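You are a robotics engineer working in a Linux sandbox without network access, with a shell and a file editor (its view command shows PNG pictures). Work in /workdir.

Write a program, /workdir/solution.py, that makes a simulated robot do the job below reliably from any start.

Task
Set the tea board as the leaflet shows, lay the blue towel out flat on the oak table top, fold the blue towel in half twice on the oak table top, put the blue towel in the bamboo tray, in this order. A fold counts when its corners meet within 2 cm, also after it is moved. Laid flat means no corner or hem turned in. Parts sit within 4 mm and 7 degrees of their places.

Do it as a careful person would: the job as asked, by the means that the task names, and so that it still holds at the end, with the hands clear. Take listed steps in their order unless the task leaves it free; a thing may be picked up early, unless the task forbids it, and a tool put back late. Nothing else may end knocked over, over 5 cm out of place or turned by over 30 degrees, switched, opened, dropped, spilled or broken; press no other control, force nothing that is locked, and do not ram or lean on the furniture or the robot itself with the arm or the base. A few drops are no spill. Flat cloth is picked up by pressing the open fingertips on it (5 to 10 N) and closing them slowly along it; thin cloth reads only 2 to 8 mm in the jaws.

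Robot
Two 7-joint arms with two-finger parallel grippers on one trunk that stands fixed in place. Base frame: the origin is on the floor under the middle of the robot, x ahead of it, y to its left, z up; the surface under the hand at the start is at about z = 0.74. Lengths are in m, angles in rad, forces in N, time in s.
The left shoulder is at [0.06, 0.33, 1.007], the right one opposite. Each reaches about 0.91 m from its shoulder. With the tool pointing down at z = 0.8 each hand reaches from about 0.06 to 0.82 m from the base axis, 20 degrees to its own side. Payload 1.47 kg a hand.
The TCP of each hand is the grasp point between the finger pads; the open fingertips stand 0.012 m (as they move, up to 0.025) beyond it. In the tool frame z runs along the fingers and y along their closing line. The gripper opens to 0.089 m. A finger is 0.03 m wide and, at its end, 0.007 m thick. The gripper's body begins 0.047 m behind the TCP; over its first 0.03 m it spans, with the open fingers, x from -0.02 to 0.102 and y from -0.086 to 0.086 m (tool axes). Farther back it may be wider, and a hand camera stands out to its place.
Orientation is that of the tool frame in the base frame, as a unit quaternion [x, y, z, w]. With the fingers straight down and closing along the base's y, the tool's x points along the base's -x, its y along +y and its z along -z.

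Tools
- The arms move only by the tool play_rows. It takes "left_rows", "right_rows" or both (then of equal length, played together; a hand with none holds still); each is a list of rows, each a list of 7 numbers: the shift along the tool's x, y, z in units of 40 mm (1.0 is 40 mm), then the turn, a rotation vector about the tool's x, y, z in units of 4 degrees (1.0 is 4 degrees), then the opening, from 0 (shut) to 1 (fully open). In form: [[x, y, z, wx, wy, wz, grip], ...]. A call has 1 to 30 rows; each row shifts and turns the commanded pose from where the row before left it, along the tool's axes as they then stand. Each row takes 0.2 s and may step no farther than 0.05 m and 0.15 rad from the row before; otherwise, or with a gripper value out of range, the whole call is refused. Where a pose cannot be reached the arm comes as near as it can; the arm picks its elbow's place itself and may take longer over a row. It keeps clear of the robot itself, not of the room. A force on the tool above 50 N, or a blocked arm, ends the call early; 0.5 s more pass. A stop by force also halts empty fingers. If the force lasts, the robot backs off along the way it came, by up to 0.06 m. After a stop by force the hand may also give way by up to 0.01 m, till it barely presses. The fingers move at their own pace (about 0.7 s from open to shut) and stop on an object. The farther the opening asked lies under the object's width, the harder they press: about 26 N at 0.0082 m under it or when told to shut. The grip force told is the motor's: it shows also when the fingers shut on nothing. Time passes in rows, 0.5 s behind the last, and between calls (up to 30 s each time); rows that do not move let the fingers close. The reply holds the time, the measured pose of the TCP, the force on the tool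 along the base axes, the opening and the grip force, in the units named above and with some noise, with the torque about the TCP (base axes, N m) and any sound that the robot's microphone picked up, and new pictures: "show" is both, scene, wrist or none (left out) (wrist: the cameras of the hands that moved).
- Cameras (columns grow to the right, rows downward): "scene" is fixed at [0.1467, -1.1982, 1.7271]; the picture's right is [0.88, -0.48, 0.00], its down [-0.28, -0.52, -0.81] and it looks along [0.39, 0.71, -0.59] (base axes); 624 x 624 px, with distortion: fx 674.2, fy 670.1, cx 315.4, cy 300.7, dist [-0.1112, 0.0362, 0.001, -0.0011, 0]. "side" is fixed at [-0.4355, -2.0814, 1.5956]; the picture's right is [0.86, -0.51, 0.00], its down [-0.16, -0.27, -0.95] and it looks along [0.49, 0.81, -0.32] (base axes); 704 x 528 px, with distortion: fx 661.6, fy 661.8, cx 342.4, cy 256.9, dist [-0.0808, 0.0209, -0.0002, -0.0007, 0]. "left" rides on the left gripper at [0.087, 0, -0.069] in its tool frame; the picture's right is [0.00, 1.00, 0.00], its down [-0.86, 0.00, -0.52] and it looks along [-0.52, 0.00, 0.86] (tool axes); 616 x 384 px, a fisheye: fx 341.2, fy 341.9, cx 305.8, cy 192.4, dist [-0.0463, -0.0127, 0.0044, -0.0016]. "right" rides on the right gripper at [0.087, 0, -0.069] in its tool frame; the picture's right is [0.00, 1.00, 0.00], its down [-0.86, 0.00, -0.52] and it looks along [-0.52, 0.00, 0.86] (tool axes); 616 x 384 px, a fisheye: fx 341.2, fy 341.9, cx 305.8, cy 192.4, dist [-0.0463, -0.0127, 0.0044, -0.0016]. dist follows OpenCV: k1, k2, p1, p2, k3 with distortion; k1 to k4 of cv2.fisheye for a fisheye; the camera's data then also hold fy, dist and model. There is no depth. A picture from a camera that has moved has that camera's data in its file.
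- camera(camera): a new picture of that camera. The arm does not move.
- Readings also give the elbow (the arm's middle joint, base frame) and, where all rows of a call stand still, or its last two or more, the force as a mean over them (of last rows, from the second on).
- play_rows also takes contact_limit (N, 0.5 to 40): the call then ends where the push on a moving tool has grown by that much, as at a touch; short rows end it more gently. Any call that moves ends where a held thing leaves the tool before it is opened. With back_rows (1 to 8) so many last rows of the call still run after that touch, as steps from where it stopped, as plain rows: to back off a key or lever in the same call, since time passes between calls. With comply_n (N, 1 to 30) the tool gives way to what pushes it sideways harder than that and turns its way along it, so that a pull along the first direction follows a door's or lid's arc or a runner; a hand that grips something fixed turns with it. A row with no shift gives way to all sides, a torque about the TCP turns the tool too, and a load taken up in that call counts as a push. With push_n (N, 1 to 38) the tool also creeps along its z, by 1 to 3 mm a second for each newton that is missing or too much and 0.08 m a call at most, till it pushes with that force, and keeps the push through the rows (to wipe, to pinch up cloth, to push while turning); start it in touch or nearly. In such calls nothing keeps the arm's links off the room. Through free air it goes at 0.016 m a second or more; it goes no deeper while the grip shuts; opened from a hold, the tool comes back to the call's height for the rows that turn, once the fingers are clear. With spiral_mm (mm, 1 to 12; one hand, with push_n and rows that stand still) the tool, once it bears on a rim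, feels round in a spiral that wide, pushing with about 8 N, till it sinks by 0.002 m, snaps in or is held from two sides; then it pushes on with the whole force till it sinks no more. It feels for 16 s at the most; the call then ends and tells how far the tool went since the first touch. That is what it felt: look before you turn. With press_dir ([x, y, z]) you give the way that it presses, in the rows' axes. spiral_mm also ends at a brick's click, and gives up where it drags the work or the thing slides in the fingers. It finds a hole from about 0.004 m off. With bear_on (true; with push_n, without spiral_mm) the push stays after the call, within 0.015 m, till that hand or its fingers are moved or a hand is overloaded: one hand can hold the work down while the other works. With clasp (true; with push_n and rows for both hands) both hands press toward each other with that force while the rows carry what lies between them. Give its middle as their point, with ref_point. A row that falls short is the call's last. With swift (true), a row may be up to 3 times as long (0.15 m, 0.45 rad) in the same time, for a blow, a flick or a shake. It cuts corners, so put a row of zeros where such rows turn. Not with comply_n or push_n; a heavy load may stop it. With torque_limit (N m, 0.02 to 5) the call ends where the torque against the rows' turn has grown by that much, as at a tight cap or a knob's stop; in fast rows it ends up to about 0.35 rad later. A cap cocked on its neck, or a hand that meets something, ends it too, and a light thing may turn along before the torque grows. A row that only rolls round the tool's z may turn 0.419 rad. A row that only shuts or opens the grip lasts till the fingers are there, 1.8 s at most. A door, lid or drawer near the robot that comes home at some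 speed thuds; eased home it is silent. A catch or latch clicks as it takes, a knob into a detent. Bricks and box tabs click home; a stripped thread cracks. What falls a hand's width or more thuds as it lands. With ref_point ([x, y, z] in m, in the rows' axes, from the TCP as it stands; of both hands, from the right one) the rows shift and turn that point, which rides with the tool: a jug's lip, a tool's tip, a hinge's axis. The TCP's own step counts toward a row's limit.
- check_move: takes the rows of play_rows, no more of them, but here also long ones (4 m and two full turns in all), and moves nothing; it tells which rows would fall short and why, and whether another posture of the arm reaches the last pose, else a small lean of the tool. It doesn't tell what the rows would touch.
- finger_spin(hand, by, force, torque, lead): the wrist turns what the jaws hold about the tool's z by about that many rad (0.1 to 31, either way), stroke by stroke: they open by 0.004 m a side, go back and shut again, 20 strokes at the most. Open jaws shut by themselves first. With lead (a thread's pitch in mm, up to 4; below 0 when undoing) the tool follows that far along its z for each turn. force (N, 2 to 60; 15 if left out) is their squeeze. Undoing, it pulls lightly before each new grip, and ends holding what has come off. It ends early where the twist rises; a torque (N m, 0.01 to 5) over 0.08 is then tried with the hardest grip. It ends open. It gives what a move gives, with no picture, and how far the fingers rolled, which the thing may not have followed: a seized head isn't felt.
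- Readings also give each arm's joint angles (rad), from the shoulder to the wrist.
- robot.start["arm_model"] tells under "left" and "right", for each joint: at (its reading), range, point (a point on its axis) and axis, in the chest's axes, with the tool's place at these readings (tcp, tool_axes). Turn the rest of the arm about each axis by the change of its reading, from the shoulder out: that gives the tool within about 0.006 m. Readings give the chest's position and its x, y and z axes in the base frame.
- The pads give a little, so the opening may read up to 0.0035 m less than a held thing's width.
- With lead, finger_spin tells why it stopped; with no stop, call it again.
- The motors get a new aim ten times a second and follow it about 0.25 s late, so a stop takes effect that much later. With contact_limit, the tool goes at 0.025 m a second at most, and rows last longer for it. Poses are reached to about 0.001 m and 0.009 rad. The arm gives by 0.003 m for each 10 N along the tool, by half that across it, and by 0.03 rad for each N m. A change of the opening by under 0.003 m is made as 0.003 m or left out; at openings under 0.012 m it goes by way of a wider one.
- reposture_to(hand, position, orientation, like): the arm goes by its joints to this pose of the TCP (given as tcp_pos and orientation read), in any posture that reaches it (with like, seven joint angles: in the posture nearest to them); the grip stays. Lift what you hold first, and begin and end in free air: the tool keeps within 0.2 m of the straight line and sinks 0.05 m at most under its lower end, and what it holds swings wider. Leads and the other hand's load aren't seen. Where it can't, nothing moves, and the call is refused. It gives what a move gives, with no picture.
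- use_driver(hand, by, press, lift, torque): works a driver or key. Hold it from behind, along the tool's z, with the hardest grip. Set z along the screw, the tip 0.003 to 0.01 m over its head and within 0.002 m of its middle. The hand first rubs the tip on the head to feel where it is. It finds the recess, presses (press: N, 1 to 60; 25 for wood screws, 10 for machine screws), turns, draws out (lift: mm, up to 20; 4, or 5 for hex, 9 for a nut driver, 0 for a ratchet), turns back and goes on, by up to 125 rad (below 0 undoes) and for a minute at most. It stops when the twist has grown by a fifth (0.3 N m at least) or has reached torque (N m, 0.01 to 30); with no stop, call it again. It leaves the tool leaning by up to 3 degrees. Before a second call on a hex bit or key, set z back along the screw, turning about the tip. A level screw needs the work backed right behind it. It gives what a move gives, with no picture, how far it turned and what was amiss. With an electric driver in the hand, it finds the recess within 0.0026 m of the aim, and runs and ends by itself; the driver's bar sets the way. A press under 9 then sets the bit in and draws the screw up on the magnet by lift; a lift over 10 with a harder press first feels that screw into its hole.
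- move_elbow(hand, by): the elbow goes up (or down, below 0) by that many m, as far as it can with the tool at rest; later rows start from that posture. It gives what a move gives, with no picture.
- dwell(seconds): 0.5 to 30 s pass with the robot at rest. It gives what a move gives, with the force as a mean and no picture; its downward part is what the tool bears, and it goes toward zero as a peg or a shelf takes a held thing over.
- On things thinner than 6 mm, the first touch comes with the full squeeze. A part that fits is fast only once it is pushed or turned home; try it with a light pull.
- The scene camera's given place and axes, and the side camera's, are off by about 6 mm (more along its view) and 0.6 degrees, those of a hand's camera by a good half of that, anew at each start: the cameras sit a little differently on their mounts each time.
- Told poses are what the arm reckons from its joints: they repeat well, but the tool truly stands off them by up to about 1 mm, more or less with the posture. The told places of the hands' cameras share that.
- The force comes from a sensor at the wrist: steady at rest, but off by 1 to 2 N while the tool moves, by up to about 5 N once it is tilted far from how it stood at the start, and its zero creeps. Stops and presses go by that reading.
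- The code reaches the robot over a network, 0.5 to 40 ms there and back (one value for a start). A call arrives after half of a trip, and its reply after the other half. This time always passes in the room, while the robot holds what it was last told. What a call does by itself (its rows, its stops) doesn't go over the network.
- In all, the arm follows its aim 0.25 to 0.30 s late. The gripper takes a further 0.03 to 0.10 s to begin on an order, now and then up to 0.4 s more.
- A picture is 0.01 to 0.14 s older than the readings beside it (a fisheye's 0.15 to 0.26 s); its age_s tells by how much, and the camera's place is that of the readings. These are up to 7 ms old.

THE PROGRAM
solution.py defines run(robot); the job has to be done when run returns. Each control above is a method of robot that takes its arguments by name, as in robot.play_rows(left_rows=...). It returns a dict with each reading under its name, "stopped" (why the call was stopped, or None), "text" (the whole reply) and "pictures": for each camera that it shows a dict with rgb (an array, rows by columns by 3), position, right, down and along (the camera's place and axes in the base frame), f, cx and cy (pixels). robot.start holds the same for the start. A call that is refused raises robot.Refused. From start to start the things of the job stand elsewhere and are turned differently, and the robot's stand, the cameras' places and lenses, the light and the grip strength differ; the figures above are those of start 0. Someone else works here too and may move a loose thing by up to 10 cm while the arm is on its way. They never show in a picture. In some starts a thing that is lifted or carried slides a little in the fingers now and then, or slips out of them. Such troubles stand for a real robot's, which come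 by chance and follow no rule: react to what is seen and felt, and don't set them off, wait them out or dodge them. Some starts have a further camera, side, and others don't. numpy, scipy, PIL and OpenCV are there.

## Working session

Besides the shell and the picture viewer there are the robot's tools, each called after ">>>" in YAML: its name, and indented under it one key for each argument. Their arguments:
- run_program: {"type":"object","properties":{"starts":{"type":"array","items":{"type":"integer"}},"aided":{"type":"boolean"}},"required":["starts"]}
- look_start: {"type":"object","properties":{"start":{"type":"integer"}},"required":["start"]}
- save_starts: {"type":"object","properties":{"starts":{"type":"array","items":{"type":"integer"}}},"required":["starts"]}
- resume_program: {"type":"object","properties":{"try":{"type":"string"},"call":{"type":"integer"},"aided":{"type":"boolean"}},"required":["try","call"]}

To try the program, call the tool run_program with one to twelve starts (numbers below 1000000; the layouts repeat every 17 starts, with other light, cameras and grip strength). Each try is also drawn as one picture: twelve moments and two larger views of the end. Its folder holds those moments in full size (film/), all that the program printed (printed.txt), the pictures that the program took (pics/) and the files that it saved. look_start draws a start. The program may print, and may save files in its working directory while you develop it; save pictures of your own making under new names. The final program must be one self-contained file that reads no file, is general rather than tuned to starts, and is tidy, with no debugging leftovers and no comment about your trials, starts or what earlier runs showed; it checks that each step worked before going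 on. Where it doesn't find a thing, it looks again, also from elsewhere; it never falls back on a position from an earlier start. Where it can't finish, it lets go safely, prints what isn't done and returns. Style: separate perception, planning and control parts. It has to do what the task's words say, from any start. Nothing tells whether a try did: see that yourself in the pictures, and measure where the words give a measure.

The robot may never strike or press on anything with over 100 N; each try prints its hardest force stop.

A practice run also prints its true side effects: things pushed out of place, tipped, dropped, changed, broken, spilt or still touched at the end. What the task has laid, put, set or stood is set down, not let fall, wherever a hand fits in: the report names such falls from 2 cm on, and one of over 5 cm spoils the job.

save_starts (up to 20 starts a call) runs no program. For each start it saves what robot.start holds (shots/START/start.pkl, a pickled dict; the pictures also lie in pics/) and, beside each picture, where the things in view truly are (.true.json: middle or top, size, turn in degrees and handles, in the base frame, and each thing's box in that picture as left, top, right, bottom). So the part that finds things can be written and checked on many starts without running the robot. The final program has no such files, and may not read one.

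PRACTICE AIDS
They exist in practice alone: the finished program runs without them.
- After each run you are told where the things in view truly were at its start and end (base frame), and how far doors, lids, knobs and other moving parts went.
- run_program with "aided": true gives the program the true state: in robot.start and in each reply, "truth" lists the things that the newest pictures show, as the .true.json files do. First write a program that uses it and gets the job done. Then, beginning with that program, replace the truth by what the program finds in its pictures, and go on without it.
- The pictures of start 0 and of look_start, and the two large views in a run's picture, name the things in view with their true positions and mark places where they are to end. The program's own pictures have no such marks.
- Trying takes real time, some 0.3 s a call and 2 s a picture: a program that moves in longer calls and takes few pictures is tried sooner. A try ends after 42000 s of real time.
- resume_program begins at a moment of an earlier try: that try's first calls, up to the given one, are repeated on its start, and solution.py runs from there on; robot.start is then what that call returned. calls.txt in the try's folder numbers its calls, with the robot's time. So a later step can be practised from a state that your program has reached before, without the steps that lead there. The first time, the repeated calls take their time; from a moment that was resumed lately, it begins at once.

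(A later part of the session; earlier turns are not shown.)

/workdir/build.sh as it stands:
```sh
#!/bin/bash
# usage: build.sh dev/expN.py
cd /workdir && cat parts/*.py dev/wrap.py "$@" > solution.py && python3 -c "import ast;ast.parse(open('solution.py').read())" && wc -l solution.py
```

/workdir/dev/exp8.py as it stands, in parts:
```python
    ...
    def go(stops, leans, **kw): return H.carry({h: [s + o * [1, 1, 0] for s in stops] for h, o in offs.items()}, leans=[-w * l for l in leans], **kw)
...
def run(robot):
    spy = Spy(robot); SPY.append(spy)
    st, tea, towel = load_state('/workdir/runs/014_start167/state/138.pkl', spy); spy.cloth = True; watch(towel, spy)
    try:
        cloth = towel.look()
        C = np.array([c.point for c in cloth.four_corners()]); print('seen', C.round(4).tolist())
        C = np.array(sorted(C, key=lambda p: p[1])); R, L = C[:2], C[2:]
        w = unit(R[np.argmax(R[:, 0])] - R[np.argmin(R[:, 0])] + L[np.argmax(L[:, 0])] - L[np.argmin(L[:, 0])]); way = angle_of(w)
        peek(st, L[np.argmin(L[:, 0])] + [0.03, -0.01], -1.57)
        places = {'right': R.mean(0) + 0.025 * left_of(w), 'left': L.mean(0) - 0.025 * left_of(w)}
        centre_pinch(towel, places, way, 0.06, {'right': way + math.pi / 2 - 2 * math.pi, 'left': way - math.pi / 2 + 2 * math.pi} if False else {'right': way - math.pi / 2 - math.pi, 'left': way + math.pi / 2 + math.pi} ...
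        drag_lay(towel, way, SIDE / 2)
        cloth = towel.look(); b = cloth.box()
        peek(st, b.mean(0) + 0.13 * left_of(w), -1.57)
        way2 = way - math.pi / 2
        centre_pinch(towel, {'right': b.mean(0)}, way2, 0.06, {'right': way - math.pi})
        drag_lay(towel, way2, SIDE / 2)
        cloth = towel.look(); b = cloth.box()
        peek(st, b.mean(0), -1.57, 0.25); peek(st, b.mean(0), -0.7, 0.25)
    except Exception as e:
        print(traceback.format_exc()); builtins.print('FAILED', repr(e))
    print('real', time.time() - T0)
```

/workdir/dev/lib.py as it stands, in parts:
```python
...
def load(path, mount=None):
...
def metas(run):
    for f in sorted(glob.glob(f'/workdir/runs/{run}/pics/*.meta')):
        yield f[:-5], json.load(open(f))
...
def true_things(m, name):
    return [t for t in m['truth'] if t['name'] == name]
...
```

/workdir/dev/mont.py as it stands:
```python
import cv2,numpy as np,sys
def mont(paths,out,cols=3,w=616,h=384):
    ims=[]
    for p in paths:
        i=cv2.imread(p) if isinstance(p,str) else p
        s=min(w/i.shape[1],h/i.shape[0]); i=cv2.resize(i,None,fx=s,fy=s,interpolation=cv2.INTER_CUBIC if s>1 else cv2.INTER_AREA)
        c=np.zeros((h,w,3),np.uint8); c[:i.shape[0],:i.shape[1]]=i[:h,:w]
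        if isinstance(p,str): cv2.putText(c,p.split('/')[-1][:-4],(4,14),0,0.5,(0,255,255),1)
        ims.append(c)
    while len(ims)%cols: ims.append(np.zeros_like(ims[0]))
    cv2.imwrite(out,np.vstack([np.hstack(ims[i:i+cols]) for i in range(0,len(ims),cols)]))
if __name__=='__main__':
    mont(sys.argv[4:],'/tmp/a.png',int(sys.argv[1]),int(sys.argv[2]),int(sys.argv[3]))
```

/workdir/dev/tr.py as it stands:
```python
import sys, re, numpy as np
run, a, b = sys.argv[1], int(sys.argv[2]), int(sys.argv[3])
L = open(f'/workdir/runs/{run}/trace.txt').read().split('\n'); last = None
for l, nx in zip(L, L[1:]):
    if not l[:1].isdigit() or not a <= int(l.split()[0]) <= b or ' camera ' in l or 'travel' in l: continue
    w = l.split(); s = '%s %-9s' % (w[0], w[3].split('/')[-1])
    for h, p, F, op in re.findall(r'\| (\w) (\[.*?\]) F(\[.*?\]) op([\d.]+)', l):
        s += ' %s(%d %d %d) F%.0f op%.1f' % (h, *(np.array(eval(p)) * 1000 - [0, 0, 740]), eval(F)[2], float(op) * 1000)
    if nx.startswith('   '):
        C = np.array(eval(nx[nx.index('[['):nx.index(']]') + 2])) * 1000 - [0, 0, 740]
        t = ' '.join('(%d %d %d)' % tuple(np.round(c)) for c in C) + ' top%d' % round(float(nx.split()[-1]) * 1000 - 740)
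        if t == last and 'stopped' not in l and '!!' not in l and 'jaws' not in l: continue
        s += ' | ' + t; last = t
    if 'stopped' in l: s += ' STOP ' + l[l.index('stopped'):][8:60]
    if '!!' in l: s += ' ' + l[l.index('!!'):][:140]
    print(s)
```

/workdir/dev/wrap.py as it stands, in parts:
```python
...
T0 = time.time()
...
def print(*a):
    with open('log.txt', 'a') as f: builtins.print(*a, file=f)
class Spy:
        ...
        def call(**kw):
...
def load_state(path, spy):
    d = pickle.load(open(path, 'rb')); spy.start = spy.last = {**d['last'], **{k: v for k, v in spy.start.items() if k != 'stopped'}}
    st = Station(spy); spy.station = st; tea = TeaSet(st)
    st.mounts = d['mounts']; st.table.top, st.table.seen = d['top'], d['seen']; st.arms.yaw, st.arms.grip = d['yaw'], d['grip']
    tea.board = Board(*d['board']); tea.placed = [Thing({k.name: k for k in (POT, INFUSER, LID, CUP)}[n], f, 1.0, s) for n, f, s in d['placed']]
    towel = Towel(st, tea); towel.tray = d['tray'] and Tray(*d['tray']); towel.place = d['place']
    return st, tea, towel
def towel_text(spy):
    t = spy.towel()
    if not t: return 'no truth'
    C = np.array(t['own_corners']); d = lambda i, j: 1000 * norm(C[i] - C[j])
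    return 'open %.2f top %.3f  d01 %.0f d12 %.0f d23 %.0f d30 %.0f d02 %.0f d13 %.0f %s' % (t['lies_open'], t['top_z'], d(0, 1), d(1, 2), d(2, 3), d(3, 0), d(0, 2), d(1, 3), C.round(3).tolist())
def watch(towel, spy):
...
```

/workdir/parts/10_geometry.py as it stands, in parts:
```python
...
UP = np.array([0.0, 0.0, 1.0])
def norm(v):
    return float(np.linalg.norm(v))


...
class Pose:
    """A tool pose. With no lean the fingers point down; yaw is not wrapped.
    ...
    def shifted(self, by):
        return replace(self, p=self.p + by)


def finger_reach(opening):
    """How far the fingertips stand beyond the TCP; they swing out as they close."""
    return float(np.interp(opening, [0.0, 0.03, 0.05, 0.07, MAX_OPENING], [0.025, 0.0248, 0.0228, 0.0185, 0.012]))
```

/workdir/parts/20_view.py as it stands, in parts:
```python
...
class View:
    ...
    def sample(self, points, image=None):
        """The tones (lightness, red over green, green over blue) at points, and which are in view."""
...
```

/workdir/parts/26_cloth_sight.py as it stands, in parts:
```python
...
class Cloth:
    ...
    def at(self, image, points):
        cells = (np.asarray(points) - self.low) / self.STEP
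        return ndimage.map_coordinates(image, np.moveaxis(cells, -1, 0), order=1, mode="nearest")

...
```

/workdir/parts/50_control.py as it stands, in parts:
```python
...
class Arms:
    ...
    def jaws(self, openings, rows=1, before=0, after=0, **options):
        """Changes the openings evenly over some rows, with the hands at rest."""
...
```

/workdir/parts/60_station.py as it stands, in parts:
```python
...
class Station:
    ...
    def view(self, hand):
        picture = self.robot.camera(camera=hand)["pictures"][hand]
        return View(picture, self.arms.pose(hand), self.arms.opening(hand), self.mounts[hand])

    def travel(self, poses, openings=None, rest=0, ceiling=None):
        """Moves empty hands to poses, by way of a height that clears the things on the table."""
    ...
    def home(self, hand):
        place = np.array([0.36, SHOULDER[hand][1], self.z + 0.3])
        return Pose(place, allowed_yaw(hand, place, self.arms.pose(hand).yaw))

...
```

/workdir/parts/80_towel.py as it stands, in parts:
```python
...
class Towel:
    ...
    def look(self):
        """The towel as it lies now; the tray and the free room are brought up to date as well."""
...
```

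>>> resume_program:
  try: "014_start167"
  call: 138
  aided: true

```text
start 167: the program ran to its end; ended at 363 s after 81 calls; force stops 0; side effects: none; picture: runs/017_start167/film.png
truly, at the start (base frame, m): tea board middle [0.543, -0.286, 0.748], turned -97.0 degrees; clay teapot middle [0.347, -0.382, 0.772], turned -90.0 degrees; tea infuser middle [0.476, -0.091, 0.759], turned 125.0 degrees; teapot lid middle [0.388, -0.274, 0.756], turned -62.0 degrees; tea cup middle [0.343, -0.135, 0.76], turned 107.0 degrees; tea cup middle [0.357, -0.026, 0.76], turned 153.0 degrees; tea cup middle [0.3, -0.286, 0.76], turned -10.0 degrees; tea cup middle [0.381, -0.467, 0.76], turned 6.0 degrees; blue towel middle [0.49, 0.079, 0.757], its own corners [[0.514, 0.137, 0.749], [0.532, 0.014, 0.741], [0.373, 0.009, 0.741], [0.468, 0.205, 0.741]], 31% lying open; oak table top top [0.565, 0.01, 0.74], turned -90.0 degrees; cloth tray top [0.38, 0.36, 0.745], turned -90.0 degrees; bamboo tray middle [0.38, 0.36, 0.751], turned -90.0 degrees; tea set leaflet middle [0.762, -0.204, 0.873], turned -88.0 degrees
truly, at the end (base frame, m): tea board middle [0.543, -0.286, 0.748], turned -97.0 degrees; clay teapot middle [0.551, -0.219, 0.784], turned -97.0 degrees; tea infuser middle [0.552, -0.219, 0.799], turned 125.0 degrees; teapot lid middle [0.552, -0.219, 0.827], turned -62.0 degrees; tea cup middle [0.505, -0.304, 0.772], turned 107.0 degrees; tea cup middle [0.498, -0.371, 0.772], turned 153.0 degrees; tea cup middle [0.568, -0.377, 0.772], turned -17.0 degrees; tea cup middle [0.577, -0.312, 0.772], turned 6.0 degrees; blue towel middle [0.459, 0.02, 0.75], its own corners [[0.41, 0.098, 0.743], [0.407, 0.103, 0.741], [0.376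, 0.052, 0.743], [0.389, 0.098, 0.741]], 26% lying open; oak table top top [0.565, 0.01, 0.74], turned -90.0 degrees; cloth tray top [0.38, 0.36, 0.745], turned -90.0 degrees; bamboo tray middle [0.38, 0.36, 0.751], turned -90.0 degrees
```

```bash
cd /workdir; cut -c1-300 runs/017_start167/log.txt; python3 dev/tr.py 017_start167 1 90; ls runs/017_start167/pics/*.png
```

```text
LOOK call 2 t 228 real 1091 area 0.0863 whole 1 flat 1 box 0.297 x 0.297 | open 0.97 top 0.754  d01 294 d12 284 d23 288 d30 288 d02 412 d13 404 [[0.581, 0.186, 0.748], [0.573, -0.108, 0.741], [0.289, -0.105, 0.741], [0.293, 0.183, 0.742]]
seen [[0.2892, -0.1042], [0.575, -0.1071], [0.5841, 0.1856], [0.2914, 0.1777]]
pinched {'right': 0.0027, 'left': 0.0025} open 0.82 top 0.759  d01 296 d12 233 d23 295 d30 242 d02 380 d13 378 [[0.555, 0.187, 0.747], [0.548, -0.109, 0.741], [0.315, -0.108, 0.741], [0.313, 0.187, 0.743]]
hang open 0.10 top 0.904  d01 296 d12 13 d23 291 d30 15 d02 295 d13 292 [[0.371, 0.189, 0.775], [0.363, -0.107, 0.773], [0.372, -0.106, 0.764], [0.369, 0.185, 0.761]]
laid open 0.49 top 0.769  d01 295 d12 7 d23 297 d30 22 d02 297 d13 295 [[0.403, 0.193, 0.741], [0.395, -0.102, 0.745], [0.389, -0.104, 0.741], [0.381, 0.193, 0.741]]
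released open 0.52 top 0.758  d01 296 d12 9 d23 296 d30 23 d02 298 d13 294 [[0.403, 0.193, 0.741], [0.394, -0.103, 0.745], [0.386, -0.105, 0.741], [0.38, 0.191, 0.741]]
LOOK call 40 t 290 real 1423 area 0.0448 whole 1 flat 0 box 0.158 x 0.303 | open 0.52 top 0.758  d01 296 d12 9 d23 296 d30 23 d02 298 d13 294 [[0.403, 0.193, 0.741], [0.394, -0.103, 0.745], [0.386, -0.105, 0.741], [0.38, 0.191, 0.741]]
pinched {'right': 0.004} open 0.43 top 0.775  d01 244 d12 15 d23 238 d30 22 d02 242 d13 241 [[0.403, 0.166, 0.741], [0.395, -0.078, 0.745], [0.381, -0.075, 0.741], [0.381, 0.163, 0.741]]
hang open 0.08 top 0.914  d01 12 d12 21 d23 11 d30 24 d02 18 d13 29 [[0.404, 0.112, 0.764], [0.4, 0.108, 0.753], [0.389, 0.121, 0.765], [0.39, 0.132, 0.766]]
laid open 0.24 top 0.784  d01 6 d12 59 d23 47 d30 20 d02 56 d13 19 [[0.41, 0.097, 0.743], [0.408, 0.102, 0.741], [0.377, 0.052, 0.744], [0.39, 0.097, 0.741]]
released open 0.26 top 0.777  d01 6 d12 60 d23 48 d30 21 d02 57 d13 19 [[0.41, 0.098, 0.743], [0.407, 0.103, 0.741], [0.376, 0.052, 0.743], [0.389, 0.098, 0.741]]
LOOK call 77 t 355 real 1837 area 0.0223 whole 1 flat 0 box 0.160 x 0.158 | open 0.26 top 0.777  d01 6 d12 60 d23 48 d30 21 d02 57 d13 19 [[0.41, 0.098, 0.743], [0.407, 0.103, 0.741], [0.376, 0.052, 0.743], [0.389, 0.098, 0.741]]
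real 1860.603300333023
28 centre_pinch l(438 156 44) F0 op60.0 r(432 -81 44) F0 op60.0 | (581 186 8) (573 -108 1) (289 -105 1) (293 183 2) top14
30 jaws      l(439 156 26) F8 op2.5 r(433 -79 26) F8 op2.7 | (555 187 7) (548 -109 1) (315 -108 1) (313 187 3) top19
33 carry     l(367 156 172) F0 op2.5 r(362 -81 173) F0 op2.7 | (371 189 35) (363 -107 33) (372 -106 24) (369 185 21) top164
35 carry     l(523 158 34) F-0 op2.5 r(517 -78 33) F0 op2.7 | (403 193 1) (395 -102 5) (389 -104 1) (381 193 1) top29
36 jaws      l(523 158 35) F-0 op24.5 r(517 -78 33) F0 op24.8 | (403 193 1) (394 -103 5) (386 -105 1) (380 191 1) top26
37 drag_lay  l(573 158 114) F-0 op24.5 r(567 -78 113) F-1 op24.8 | (403 193 1) (394 -103 5) (386 -105 1) (380 191 1) top18
68 centre_pinch r(449 43 23) F1 op59.5 | (403 193 1) (394 -102 5) (385 -105 1) (380 191 1) top18
69 jaws      r(450 45 26) F7 op4.0 | (403 166 1) (395 -78 5) (381 -75 1) (381 163 1) top35
71 carry     r(449 112 171) F0 op4.0 | (404 112 24) (400 108 13) (389 121 25) (390 132 26) top174
73 carry     r(451 -39 35) F0 op4.0 | (410 97 3) (408 102 1) (377 52 4) (390 97 1) top44
74 jaws      r(451 -39 35) F0 op24.8 | (410 98 3) (407 103 1) (376 52 3) (389 98 1) top38
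75 drag_lay  r(450 -88 114) F0 op24.8 | (410 98 3) (407 103 1) (376 52 3) (389 98 1) top37
runs/017_start167/pics/171_right.png
runs/017_start167/pics/173_right.png
runs/017_start167/pics/178_right.png
runs/017_start167/pics/205_right.png
runs/017_start167/pics/206_left.png
runs/017_start167/pics/208_scene.png
runs/017_start167/pics/214_right.png
runs/017_start167/pics/242_right.png
runs/017_start167/pics/247_right.png
runs/017_start167/pics/250_scene.png
runs/017_start167/pics/255_right.png
runs/017_start167/pics/257_right.png
runs/017_start167/pics/259_right.png
```

```bash
cd /workdir/runs/017_start167/pics; python3 /workdir/dev/mont.py 3 616 384 178_right.png 205_right.png 214_right.png 242_right.png 247_right.png 255_right.png 257_right.png 259_right.png 250_scene.png; grep -n "!!" ../trace.txt | cut -c1-100,200-420 | head -8
```

```text
4:3 t=231.7 real=1101 _run_code/peek/travel  | r [0.3206, 0.2251, 0.8634] F[0.1, -0.2, 0.2] op0.0887row 13 (row 13: the arm is stretched; short by 0.003 m and 0.017 rad)
13:8 t=237.0 real=1114 _run_code/centre_pinch/travel  | l [0.3603, 0.4498, 1.0206] F[-0.2, 0.2, -0.1.0600 ff0 q 1.2 1.2 0.1 0.4 -0.3 1.9 -0.4 !! right hand out of reach, approached as far as the arm can: row 2 (row 2: the arm is stretched; short by 0.03 m and 0.0 rad)
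19:11 t=240.0 real=1120 _run_code/centre_pinch/travel  | l [0.3602, 0.4498, 1.0206] F[0.0, 0.3, -0.20.0600 ff0 q 1.2 1.2 0.1 0.5 -0.3 1.9 -0.4 !! right hand out of reach, approached as far as the arm can: row 1 (row 1: the arm is stretched; short by 0.022 m and 0.0 rad)
25:14 t=243.2 real=1127 _run_code/centre_pinch/travel  | l [0.3602, 0.4499, 1.0206] F[0.1, -0.2, -0.0.0600 ff0 q 1.2 1.2 0.1 0.3 -0.3 2.0 -0.4 !! right hand out of reach, approached as far as the arm can: row 1 (row 1: the arm is stretched; short by 0.011 m and 0.0 rad)
27:15 t=244.1 real=1129 centre_pinch/travel/unwind  | r [0.3191, 0.2207, 0.8884] F[0.1, 0.0, 0.0] op can: row 1 (row 1: the arm is stretched; short by 0.03 m and 0.0 rad)
33:18 t=247.2 real=1135 centre_pinch/travel/unwind  | r [0.3179, 0.2213, 0.8895] F[0.0, 0.3, -0.2] orm can: row 1 (row 1: the arm is stretched; short by 0.031 m and 0.0 rad)
39:21 t=250.5 real=1142 centre_pinch/travel/unwind  | r [0.3182, 0.22, 0.8992] F[-0.1, 0.1, 0.1] op0 can: row 1 (row 1: the arm is stretched; short by 0.021 m and 0.0 rad)
74:41 t=293.8 real=1435 _run_code/peek/travel  | r [0.4363, 0.1956, 0.8872] F[0.0, 0.2, 0.2] op0.088: row 12 (row 12: the arm is stretched; short by 0.018 m and 0.07 rad)
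```

View /tmp/a.png

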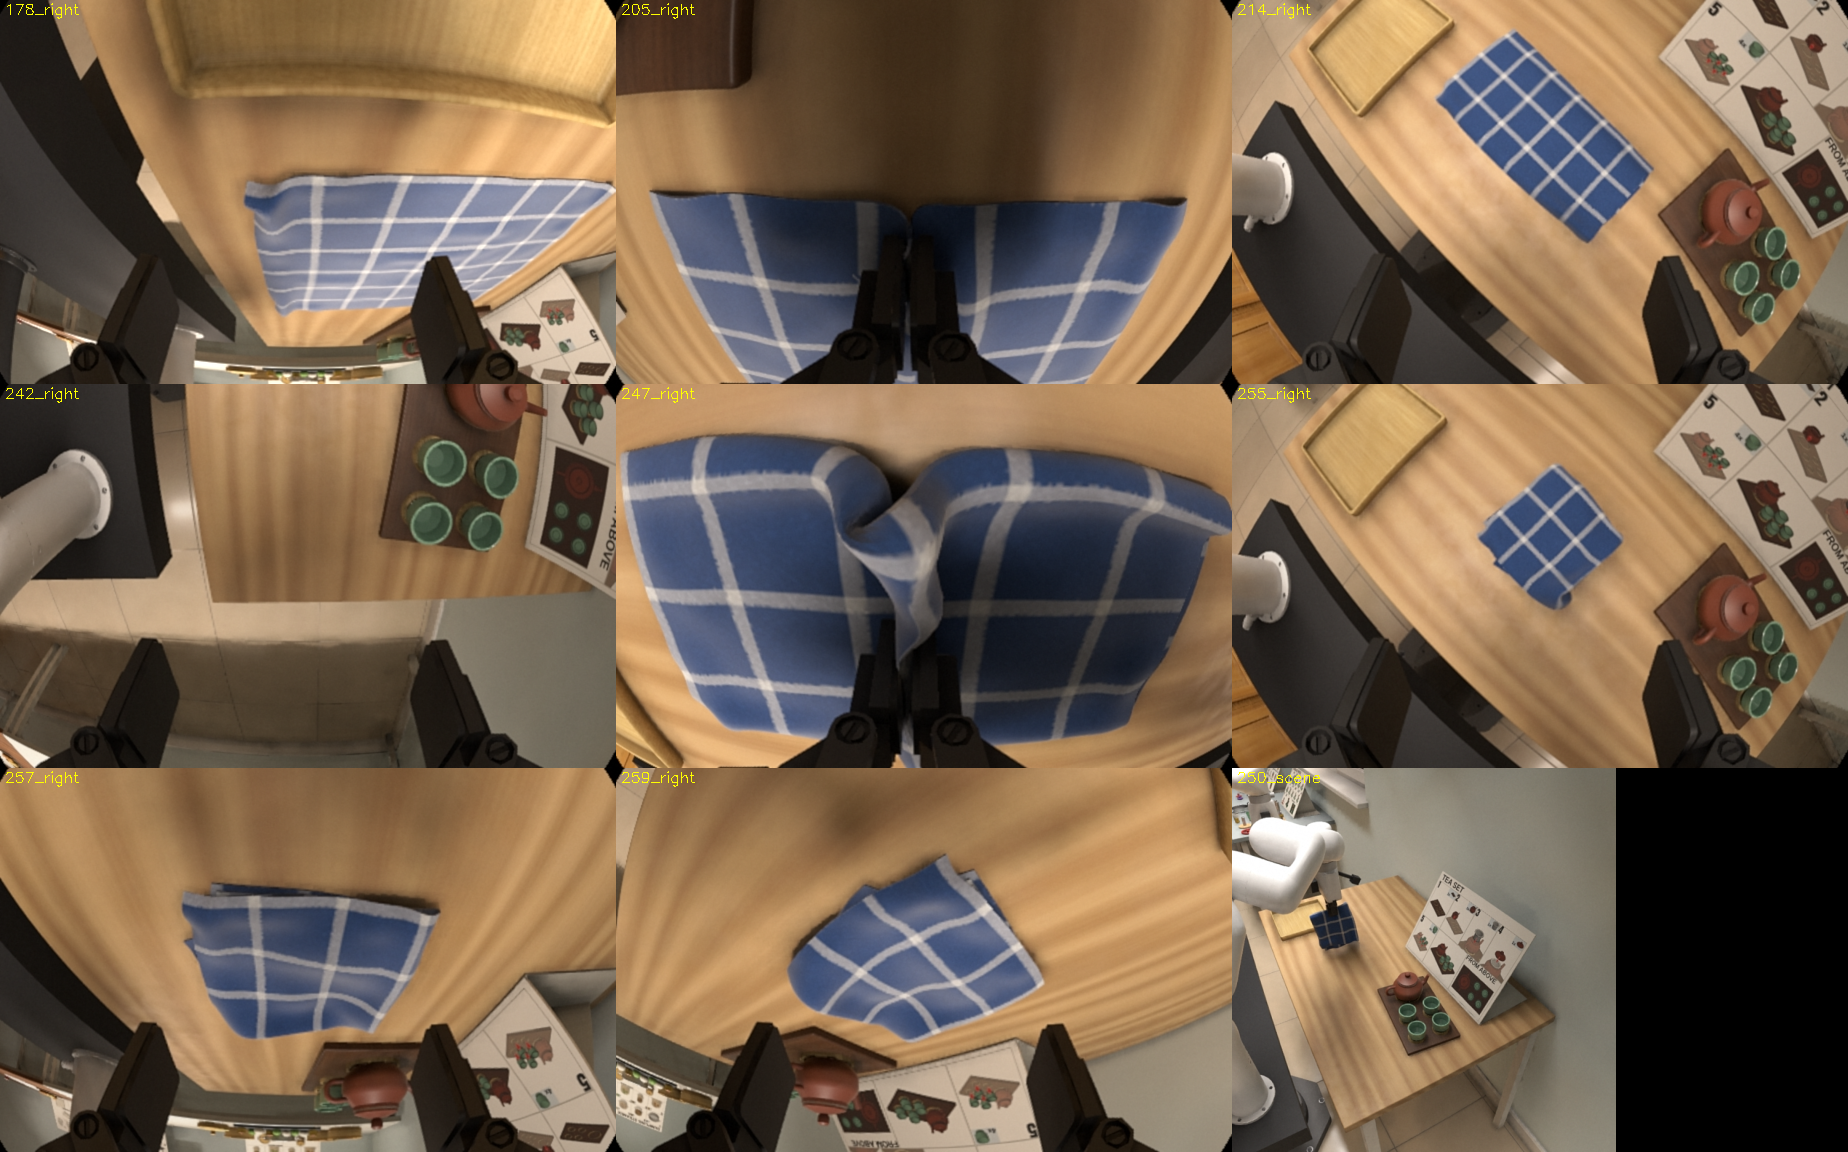

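```bash
cd /workdir
cat > dev/plaid.py <<'E'
exec(open('/workdir/dev/lib.py').read())
ims=[]
for run in sorted(glob.glob('/workdir/runs/014_start*')):
    for f, m in metas(run.split('/')[-1]):
        t = m['truth'] and true_things(m, 'blue towel')
        if not t or 'view_of' not in m['who'] or t[0]['lies_open'] < 0.96: continue
        v = load(f); C = np.array(t[0]['own_corners'])
        u = np.linspace(-0.05, 1.05, 331); U, V = np.meshgrid(u, u, indexing='ij')
        P = ((1-U)*(1-V))[...,None]*C[0]+(U*(1-V))[...,None]*C[1]+(U*V)[...,None]*C[2]+((1-U)*V)[...,None]*C[3]; P[...,2]=0.742
        rgb, seen = v.sample(P, v.rgb); red = rgb[...,0]
        out=[]
        for prof in (np.median(red[:,60:270],1), np.median(red[60:270],0)):
            p=prof-np.median(prof); pk=[i for i in range(35,296) if p[i]==p[i-12:i+13].max() and p[i]>0.4*p[35:296].max()]
            c=[float((np.clip(p[i-8:i+9],0,None)*u[i-8:i+9]).sum()/np.clip(p[i-8:i+9],0,None).sum()) for i in pk]
            out.append(np.round(np.array(c)*6,2).tolist())
        print(run[-3:], m['call'], [round(1000*norm(C[i]-C[(i+1)%4])) for i in range(4)], out)
        ims.append(rgb[...,::-1].astype(np.uint8))
mont(ims[:15],'/tmp/a.png',5,331,331)
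E
python3 dev/plaid.py
```

```text
106 141 [280, 291, 291, 289] [[1.02, 2.03, 3.04, 4.07, 5.1], [1.04, 2.04, 3.06, 4.07, 5.07]]
106 169 [283, 297, 282, 293] [[0.94, 1.96, 3.01, 4.07, 5.11], [1.07, 2.08, 3.09, 4.09, 5.1]]
113 197 [290, 285, 287, 296] [[1.0, 2.04, 3.06, 4.1, 5.13], [1.03, 2.06, 3.08, 4.1, 5.1]]
120 151 [296, 289, 295, 284] [[1.04, 2.04, 3.04, 4.05, 5.05], [1.09, 2.13, 3.18, 4.21, 5.23]]
124 140 [295, 292, 289, 291] [[1.12, 2.13, 3.14, 4.16, 5.17], [1.06, 2.08, 3.1, 4.12, 5.13]]
124 154 [289, 283, 293, 289] [[1.1, 2.11, 3.11, 4.13, 5.14], [0.97, 2.0, 3.04, 4.08, 5.12]]
144 180 [289, 286, 297, 275] [[1.1, 2.1, 3.11, 4.12, 5.14], [0.94, 2.0, 3.06, 4.12, 5.16]]
149 141 [296, 290, 282, 288] [[0.98, 2.0, 3.02, 4.06, 5.07], [0.97, 2.0, 3.03, 4.05, 5.08]]
149 155 [294, 288, 290, 292] [[1.05, 2.06, 3.05, 4.07, 5.08], [0.96, 1.99, 3.02, 4.04, 5.06]]
149 161 [294, 288, 290, 292] [[1.04, 2.05, 3.04, 4.06, 5.07], [0.97, 2.0, 3.03, 4.05, 5.07]]
149 167 [294, 288, 290, 292] [[1.07, 2.08, 3.07, 4.09, 5.1], [1.0, 2.02, 3.04, 4.06, 5.08]]
156 192 [284, 294, 284, 273] [[0.93, 1.96, 2.98, 4.02, 5.07], [1.08, 2.13, 3.16, 4.19, 5.21]]
156 207 [283, 294, 287, 279] [[0.96, 1.98, 3.01, 4.05, 5.1], [1.01, 2.04, 3.06, 4.07, 5.08]]
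156 221 [284, 292, 288, 272] [[0.97, 1.98, 3.0, 4.04, 5.07], [1.05, 2.11, 3.16, 4.18, 5.19]]
167 138 [294, 284, 288, 288] [[0.97, 1.99, 3.0, 4.03, 5.02], [0.97, 2.0, 3.04, 4.08, 5.1]]
```

View /tmp/a.png

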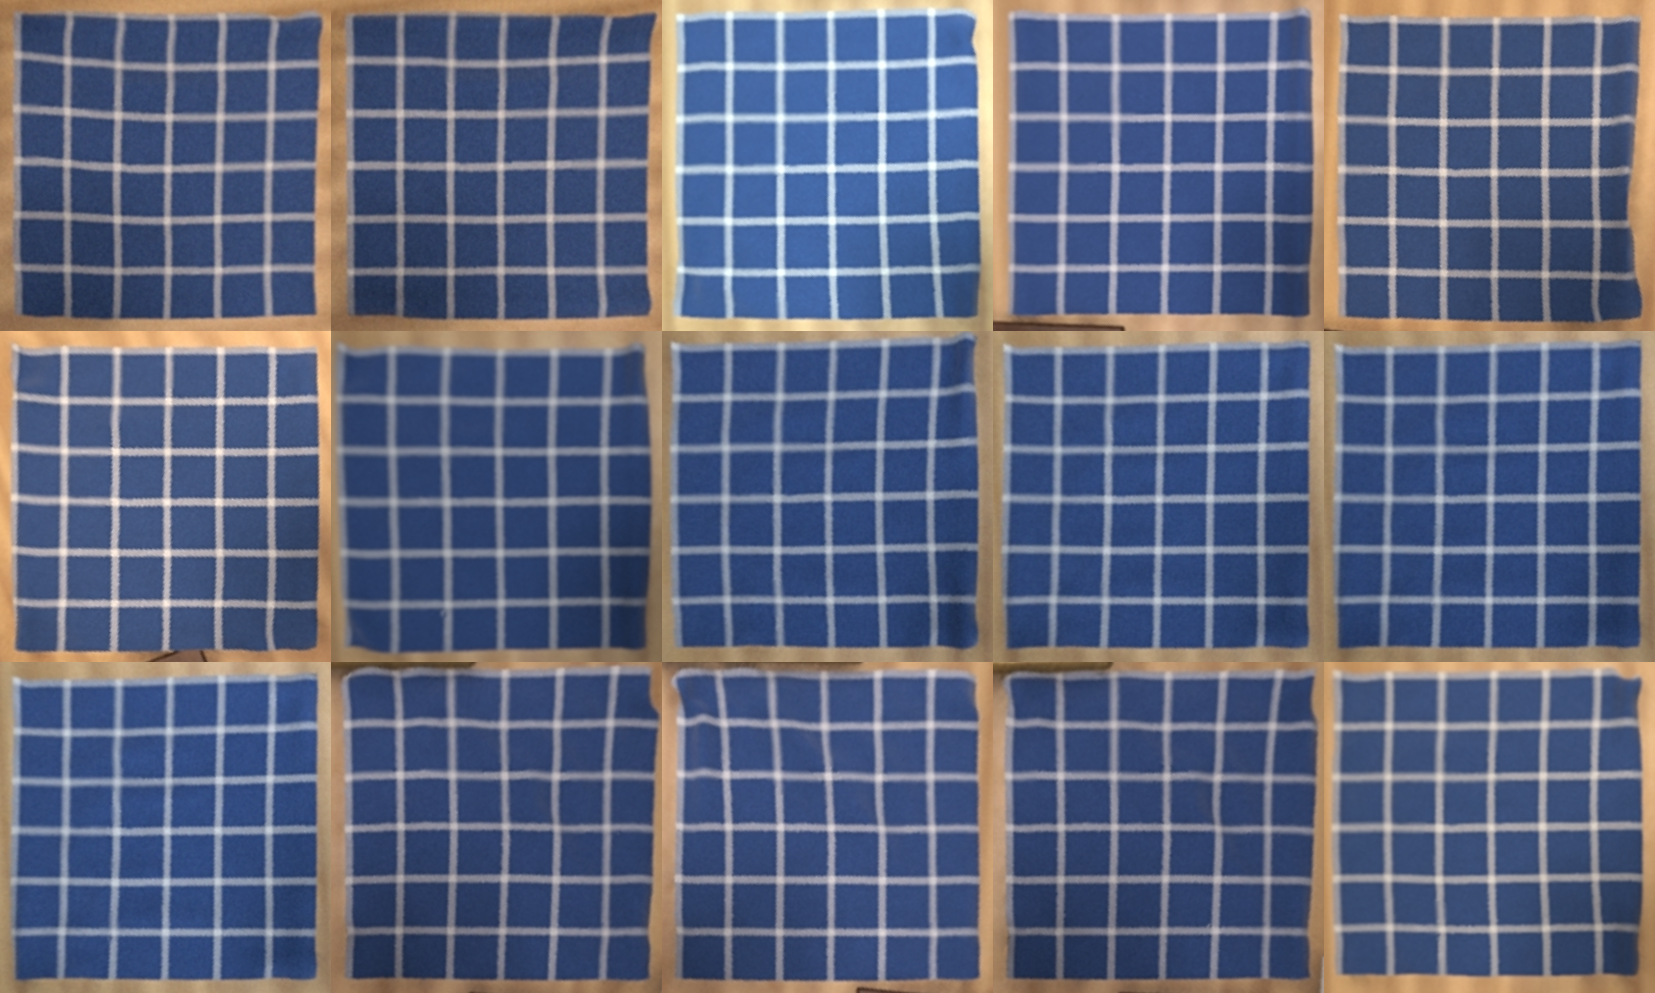

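```bash
cd /workdir; cat > dev/exp9.py <<'E'
def run(robot):
    spy = Spy(robot)
    st, tea, towel = load_state('/workdir/runs/014_start167/state/138.pkl', spy); spy.cloth = True; watch(towel, spy)
    arms = st.arms
    def over(hand, xy, yaw, opening):
        pose = Pose(at(xy, st.z + finger_reach(opening)), yaw)
        st.travel({hand: pose.shifted(0.05 * UP)}, {hand: opening}, rest=2, ceiling=0.15)
        return pose
    def text(s): print(s, towel_text(spy))
    try:
        st.travel({'left': Pose(np.array([0.36, 0.5, 1.02]), arms.pose('left').yaw)})
        # corner 2: plain press
        pose = over('right', (0.289 + 0.016, -0.105 + 0.014), -4.71, 0.0); st.view('right'); text('before')
        arms.go('right', pose.shifted(0.003 * UP), speed=0.03, contact_limit=8)
        arms.jaws({'right': 0.0}, rows=6, push_n=8); text('pressed')
        arms.go('right', pose.shifted(0.05 * UP), speed=0.1, rest=2); text('lifted'); st.view('right')
        # corner 2: reverse pinch
        pose = over('right', (0.289 + 0.036, -0.105 + 0.016), -4.71, 0.0)
        arms.go('right', pose.shifted(0.003 * UP), speed=0.03, contact_limit=8)
        arms.jaws({'right': 0.066}, rows=8, before=3, after=1, push_n=5); text('spread')
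        arms.go('right', pose.shifted(0.05 * UP), speed=0.1, rest=2); text('lifted'); st.view('right')
        st.travel({'right': st.home('right')})
        # corner 3: reverse pinch
        pose = over('left', (0.293 + 0.036, 0.183 - 0.016), 4.71, 0.0); st.view('left')
        arms.go('left', pose.shifted(0.003 * UP), speed=0.03, contact_limit=8)
        arms.jaws({'left': 0.066}, rows=8, before=3, after=1, push_n=5); text('spread')
        arms.go('left', pose.shifted(0.05 * UP), speed=0.1, rest=2); text('lifted'); st.view('left')
        cloth = towel.look()
    except Exception as e:
        print(traceback.format_exc()); builtins.print('FAILED', repr(e))
    print('real', time.time() - T0)
E
./build.sh dev/exp9.py
```

```text
1961 solution.py
```

>>> resume_program:
  try: "014_start167"
  call: 138
  aided: true

```text
start 167: the program ran to its end; ended at 270 s after 21 calls; force stops 0; side effects: none; picture: runs/018_start167/film.png
truly, at the start (base frame, m): tea board middle [0.543, -0.286, 0.748], turned -97.0 degrees; clay teapot middle [0.347, -0.382, 0.772], turned -90.0 degrees; tea infuser middle [0.476, -0.091, 0.759], turned 125.0 degrees; teapot lid middle [0.388, -0.274, 0.756], turned -62.0 degrees; tea cup middle [0.343, -0.135, 0.76], turned 107.0 degrees; tea cup middle [0.357, -0.026, 0.76], turned 153.0 degrees; tea cup middle [0.3, -0.286, 0.76], turned -10.0 degrees; tea cup middle [0.381, -0.467, 0.76], turned 6.0 degrees; blue towel middle [0.49, 0.079, 0.757], its own corners [[0.514, 0.137, 0.749], [0.532, 0.014, 0.741], [0.373, 0.009, 0.741], [0.468, 0.205, 0.741]], 31% lying open; oak table top top [0.565, 0.01, 0.74], turned -90.0 degrees; cloth tray top [0.38, 0.36, 0.745], turned -90.0 degrees; bamboo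 tray middle [0.38, 0.36, 0.751], turned -90.0 degrees; tea set leaflet middle [0.762, -0.204, 0.873], turned -88.0 degrees
truly, at the end (base frame, m): tea board middle [0.543, -0.286, 0.748], turned -97.0 degrees; clay teapot middle [0.551, -0.219, 0.784], turned -97.0 degrees; tea infuser middle [0.552, -0.219, 0.799], turned 125.0 degrees; teapot lid middle [0.552, -0.219, 0.827], turned -62.0 degrees; tea cup middle [0.505, -0.304, 0.772], turned 107.0 degrees; tea cup middle [0.498, -0.371, 0.772], turned 153.0 degrees; tea cup middle [0.568, -0.377, 0.772], turned -17.0 degrees; tea cup middle [0.577, -0.312, 0.772], turned 6.0 degrees; blue towel middle [0.428, 0.04, 0.741], its own corners [[0.577, 0.185, 0.749], [0.568, -0.109, 0.741], [0.278, -0.106, 0.741], [0.284, 0.188, 0.745]], 100% lying open; oak table top top [0.565, 0.01, 0.74], turned -90.0 degrees; cloth tray top [0.38, 0.36, 0.745], turned -90.0 degrees; bamboo tray middle [0.38, 0.36, 0.751], turned -90.0 degrees
```

```bash
cd /workdir; cut -c1-300 runs/018_start167/log.txt; cd runs/018_start167/pics; python3 /workdir/dev/mont.py 3 616 384 $(ls *.png)
```

```text
before open 0.97 top 0.754  d01 294 d12 284 d23 288 d30 288 d02 412 d13 404 [[0.581, 0.186, 0.748], [0.573, -0.108, 0.741], [0.289, -0.105, 0.741], [0.293, 0.183, 0.742]]
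pressed open 0.97 top 0.754  d01 294 d12 289 d23 287 d30 288 d02 415 d13 404 [[0.581, 0.186, 0.748], [0.573, -0.108, 0.741], [0.284, -0.104, 0.741], [0.293, 0.183, 0.742]]
lifted open 0.97 top 0.754  d01 294 d12 290 d23 288 d30 288 d02 417 d13 404 [[0.581, 0.186, 0.748], [0.573, -0.108, 0.741], [0.283, -0.105, 0.741], [0.293, 0.183, 0.742]]
spread open 0.98 top 0.754  d01 293 d12 294 d23 289 d30 286 d02 418 d13 403 [[0.579, 0.183, 0.749], [0.569, -0.11, 0.741], [0.275, -0.104, 0.741], [0.293, 0.184, 0.741]]
lifted open 0.98 top 0.754  d01 293 d12 292 d23 289 d30 286 d02 417 d13 403 [[0.579, 0.183, 0.749], [0.569, -0.11, 0.741], [0.277, -0.105, 0.741], [0.293, 0.184, 0.741]]
spread open 1.00 top 0.748  d01 294 d12 290 d23 294 d30 294 d02 417 d13 412 [[0.577, 0.185, 0.748], [0.568, -0.109, 0.741], [0.278, -0.106, 0.741], [0.283, 0.188, 0.742]]
lifted open 1.00 top 0.749  d01 294 d12 290 d23 294 d30 293 d02 417 d13 411 [[0.577, 0.185, 0.749], [0.568, -0.109, 0.741], [0.278, -0.106, 0.741], [0.284, 0.188, 0.745]]
LOOK call 21 t 270 real 264 area 0.0873 whole 1 flat 0 box 0.300 x 0.296 | open 1.00 top 0.749  d01 294 d12 290 d23 294 d30 293 d02 417 d13 411 [[0.577, 0.185, 0.749], [0.568, -0.109, 0.741], [0.278, -0.106, 0.741], [0.284, 0.188, 0.745]]
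real 264.159218788147
```

View /tmp/a.png

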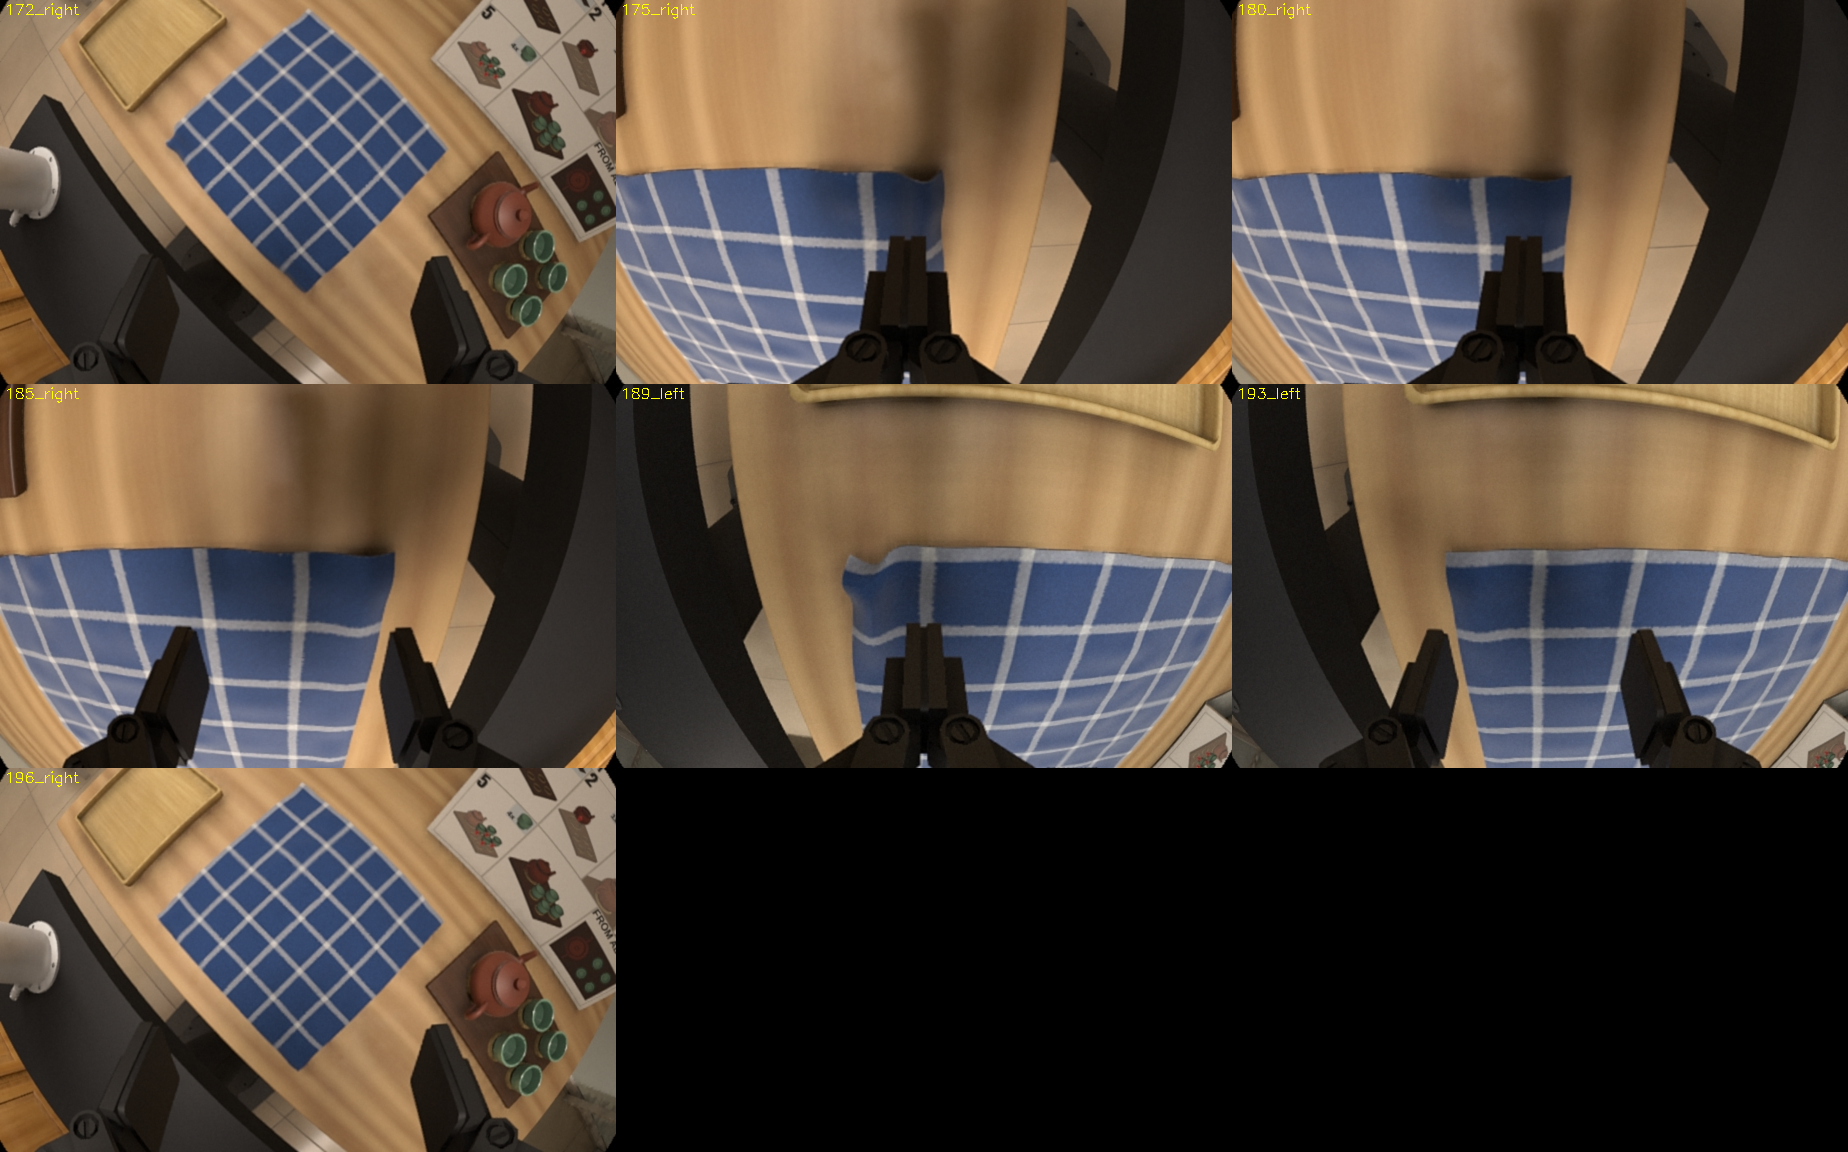

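```bash
cd /workdir
cat dev/states.py; python3 dev/states.py 014 138 102 156 168 144
```

```text
exec(open('/workdir/dev/lib.py').read())
def ortho(f, m, half=0.21, res=0.0018):
    v = load(f); t = [t for t in m['truth'] or [] if 'towel' in t['name']]
    n = int(2 * half / res); a = half - np.arange(n) * res
    if t: t = t[0]; C = np.array(t['own_corners']); c = np.array(t['centre'][:2])
    else:
        C = np.zeros((0, 3)); c = Cloth(v, .74, v.place[:2]).middle
    g = c + np.stack(np.meshgrid(a, a, indexing='ij'), -1)     # x up, y left
    im = v.sample(at(g, 0.742), v.rgb)[0][..., ::-1].astype(np.uint8).copy()
    px = lambda p: (int(round((half - (p[1] - c[1])) / res)), int(round((half - (p[0] - c[0])) / res)))
    for i, p in enumerate(v.slide_to(C, 0.742)):
        cv2.circle(im, px(p), 3, (0, 0, 255), 1); cv2.putText(im, str(i), (px(p)[0] + 4, px(p)[1]), 0, 0.4, (0, 255, 255), 1)
    cv2.putText(im, '%s %d %.2f' % (f.split('start')[1].split('/')[0], m['call'], t['lies_open'] if t else 0), (2, 12), 0, 0.4, (255, 255, 255), 1)
    return im, px, v
def looks(run):
    L = [(f, m) for f, m in metas(run) if 'look' in m['who']]
    return [(f, m) for (f, m), nx in zip(L, L[1:] + [None]) if nx is None or nx[1]['call'] - m['call'] > 3]
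def takes(run):
    import re
    out, call = {}, None
    for l in open(f'/workdir/runs/{run}/log.txt'):
        if l.startswith('LOOK'): call = int(l.split()[2])
        if l.startswith('  TAKE'): out[call] = (l.split()[1] == 'True', eval(l[l.index('{'):l.rindex('}') + 1]))
    return out
if __name__ == '__main__':
    ims = []
    for s in sys.argv[2:]:
        run = f'{sys.argv[1]}_start{s}'; T = takes(run)
        for f, m in looks(run):
            im, px, _ = ortho(f, m)
            if m['call'] in T:
                ok, holds = T[m['call']]
                for h, (p, d, *_) in holds.items():
                    p = np.array(p); w = heading(math.radians(d))
                    cv2.line(im, px(p - .012 * w), px(p + .036 * w), (0, 255, 0) if ok else (0, 0, 255), 1); cv2.putText(im, h[0], px(p - .022 * w), 0, .4, (0, 255, 0), 1)
            ims.append(im)
        ims += [ims[0] * 0] * (-len(ims) % 8)
    cv2.imwrite('/tmp/a.png', np.vstack([np.hstack(ims[i:i + 8]) for i in range(0, len(ims), 8)]))
```

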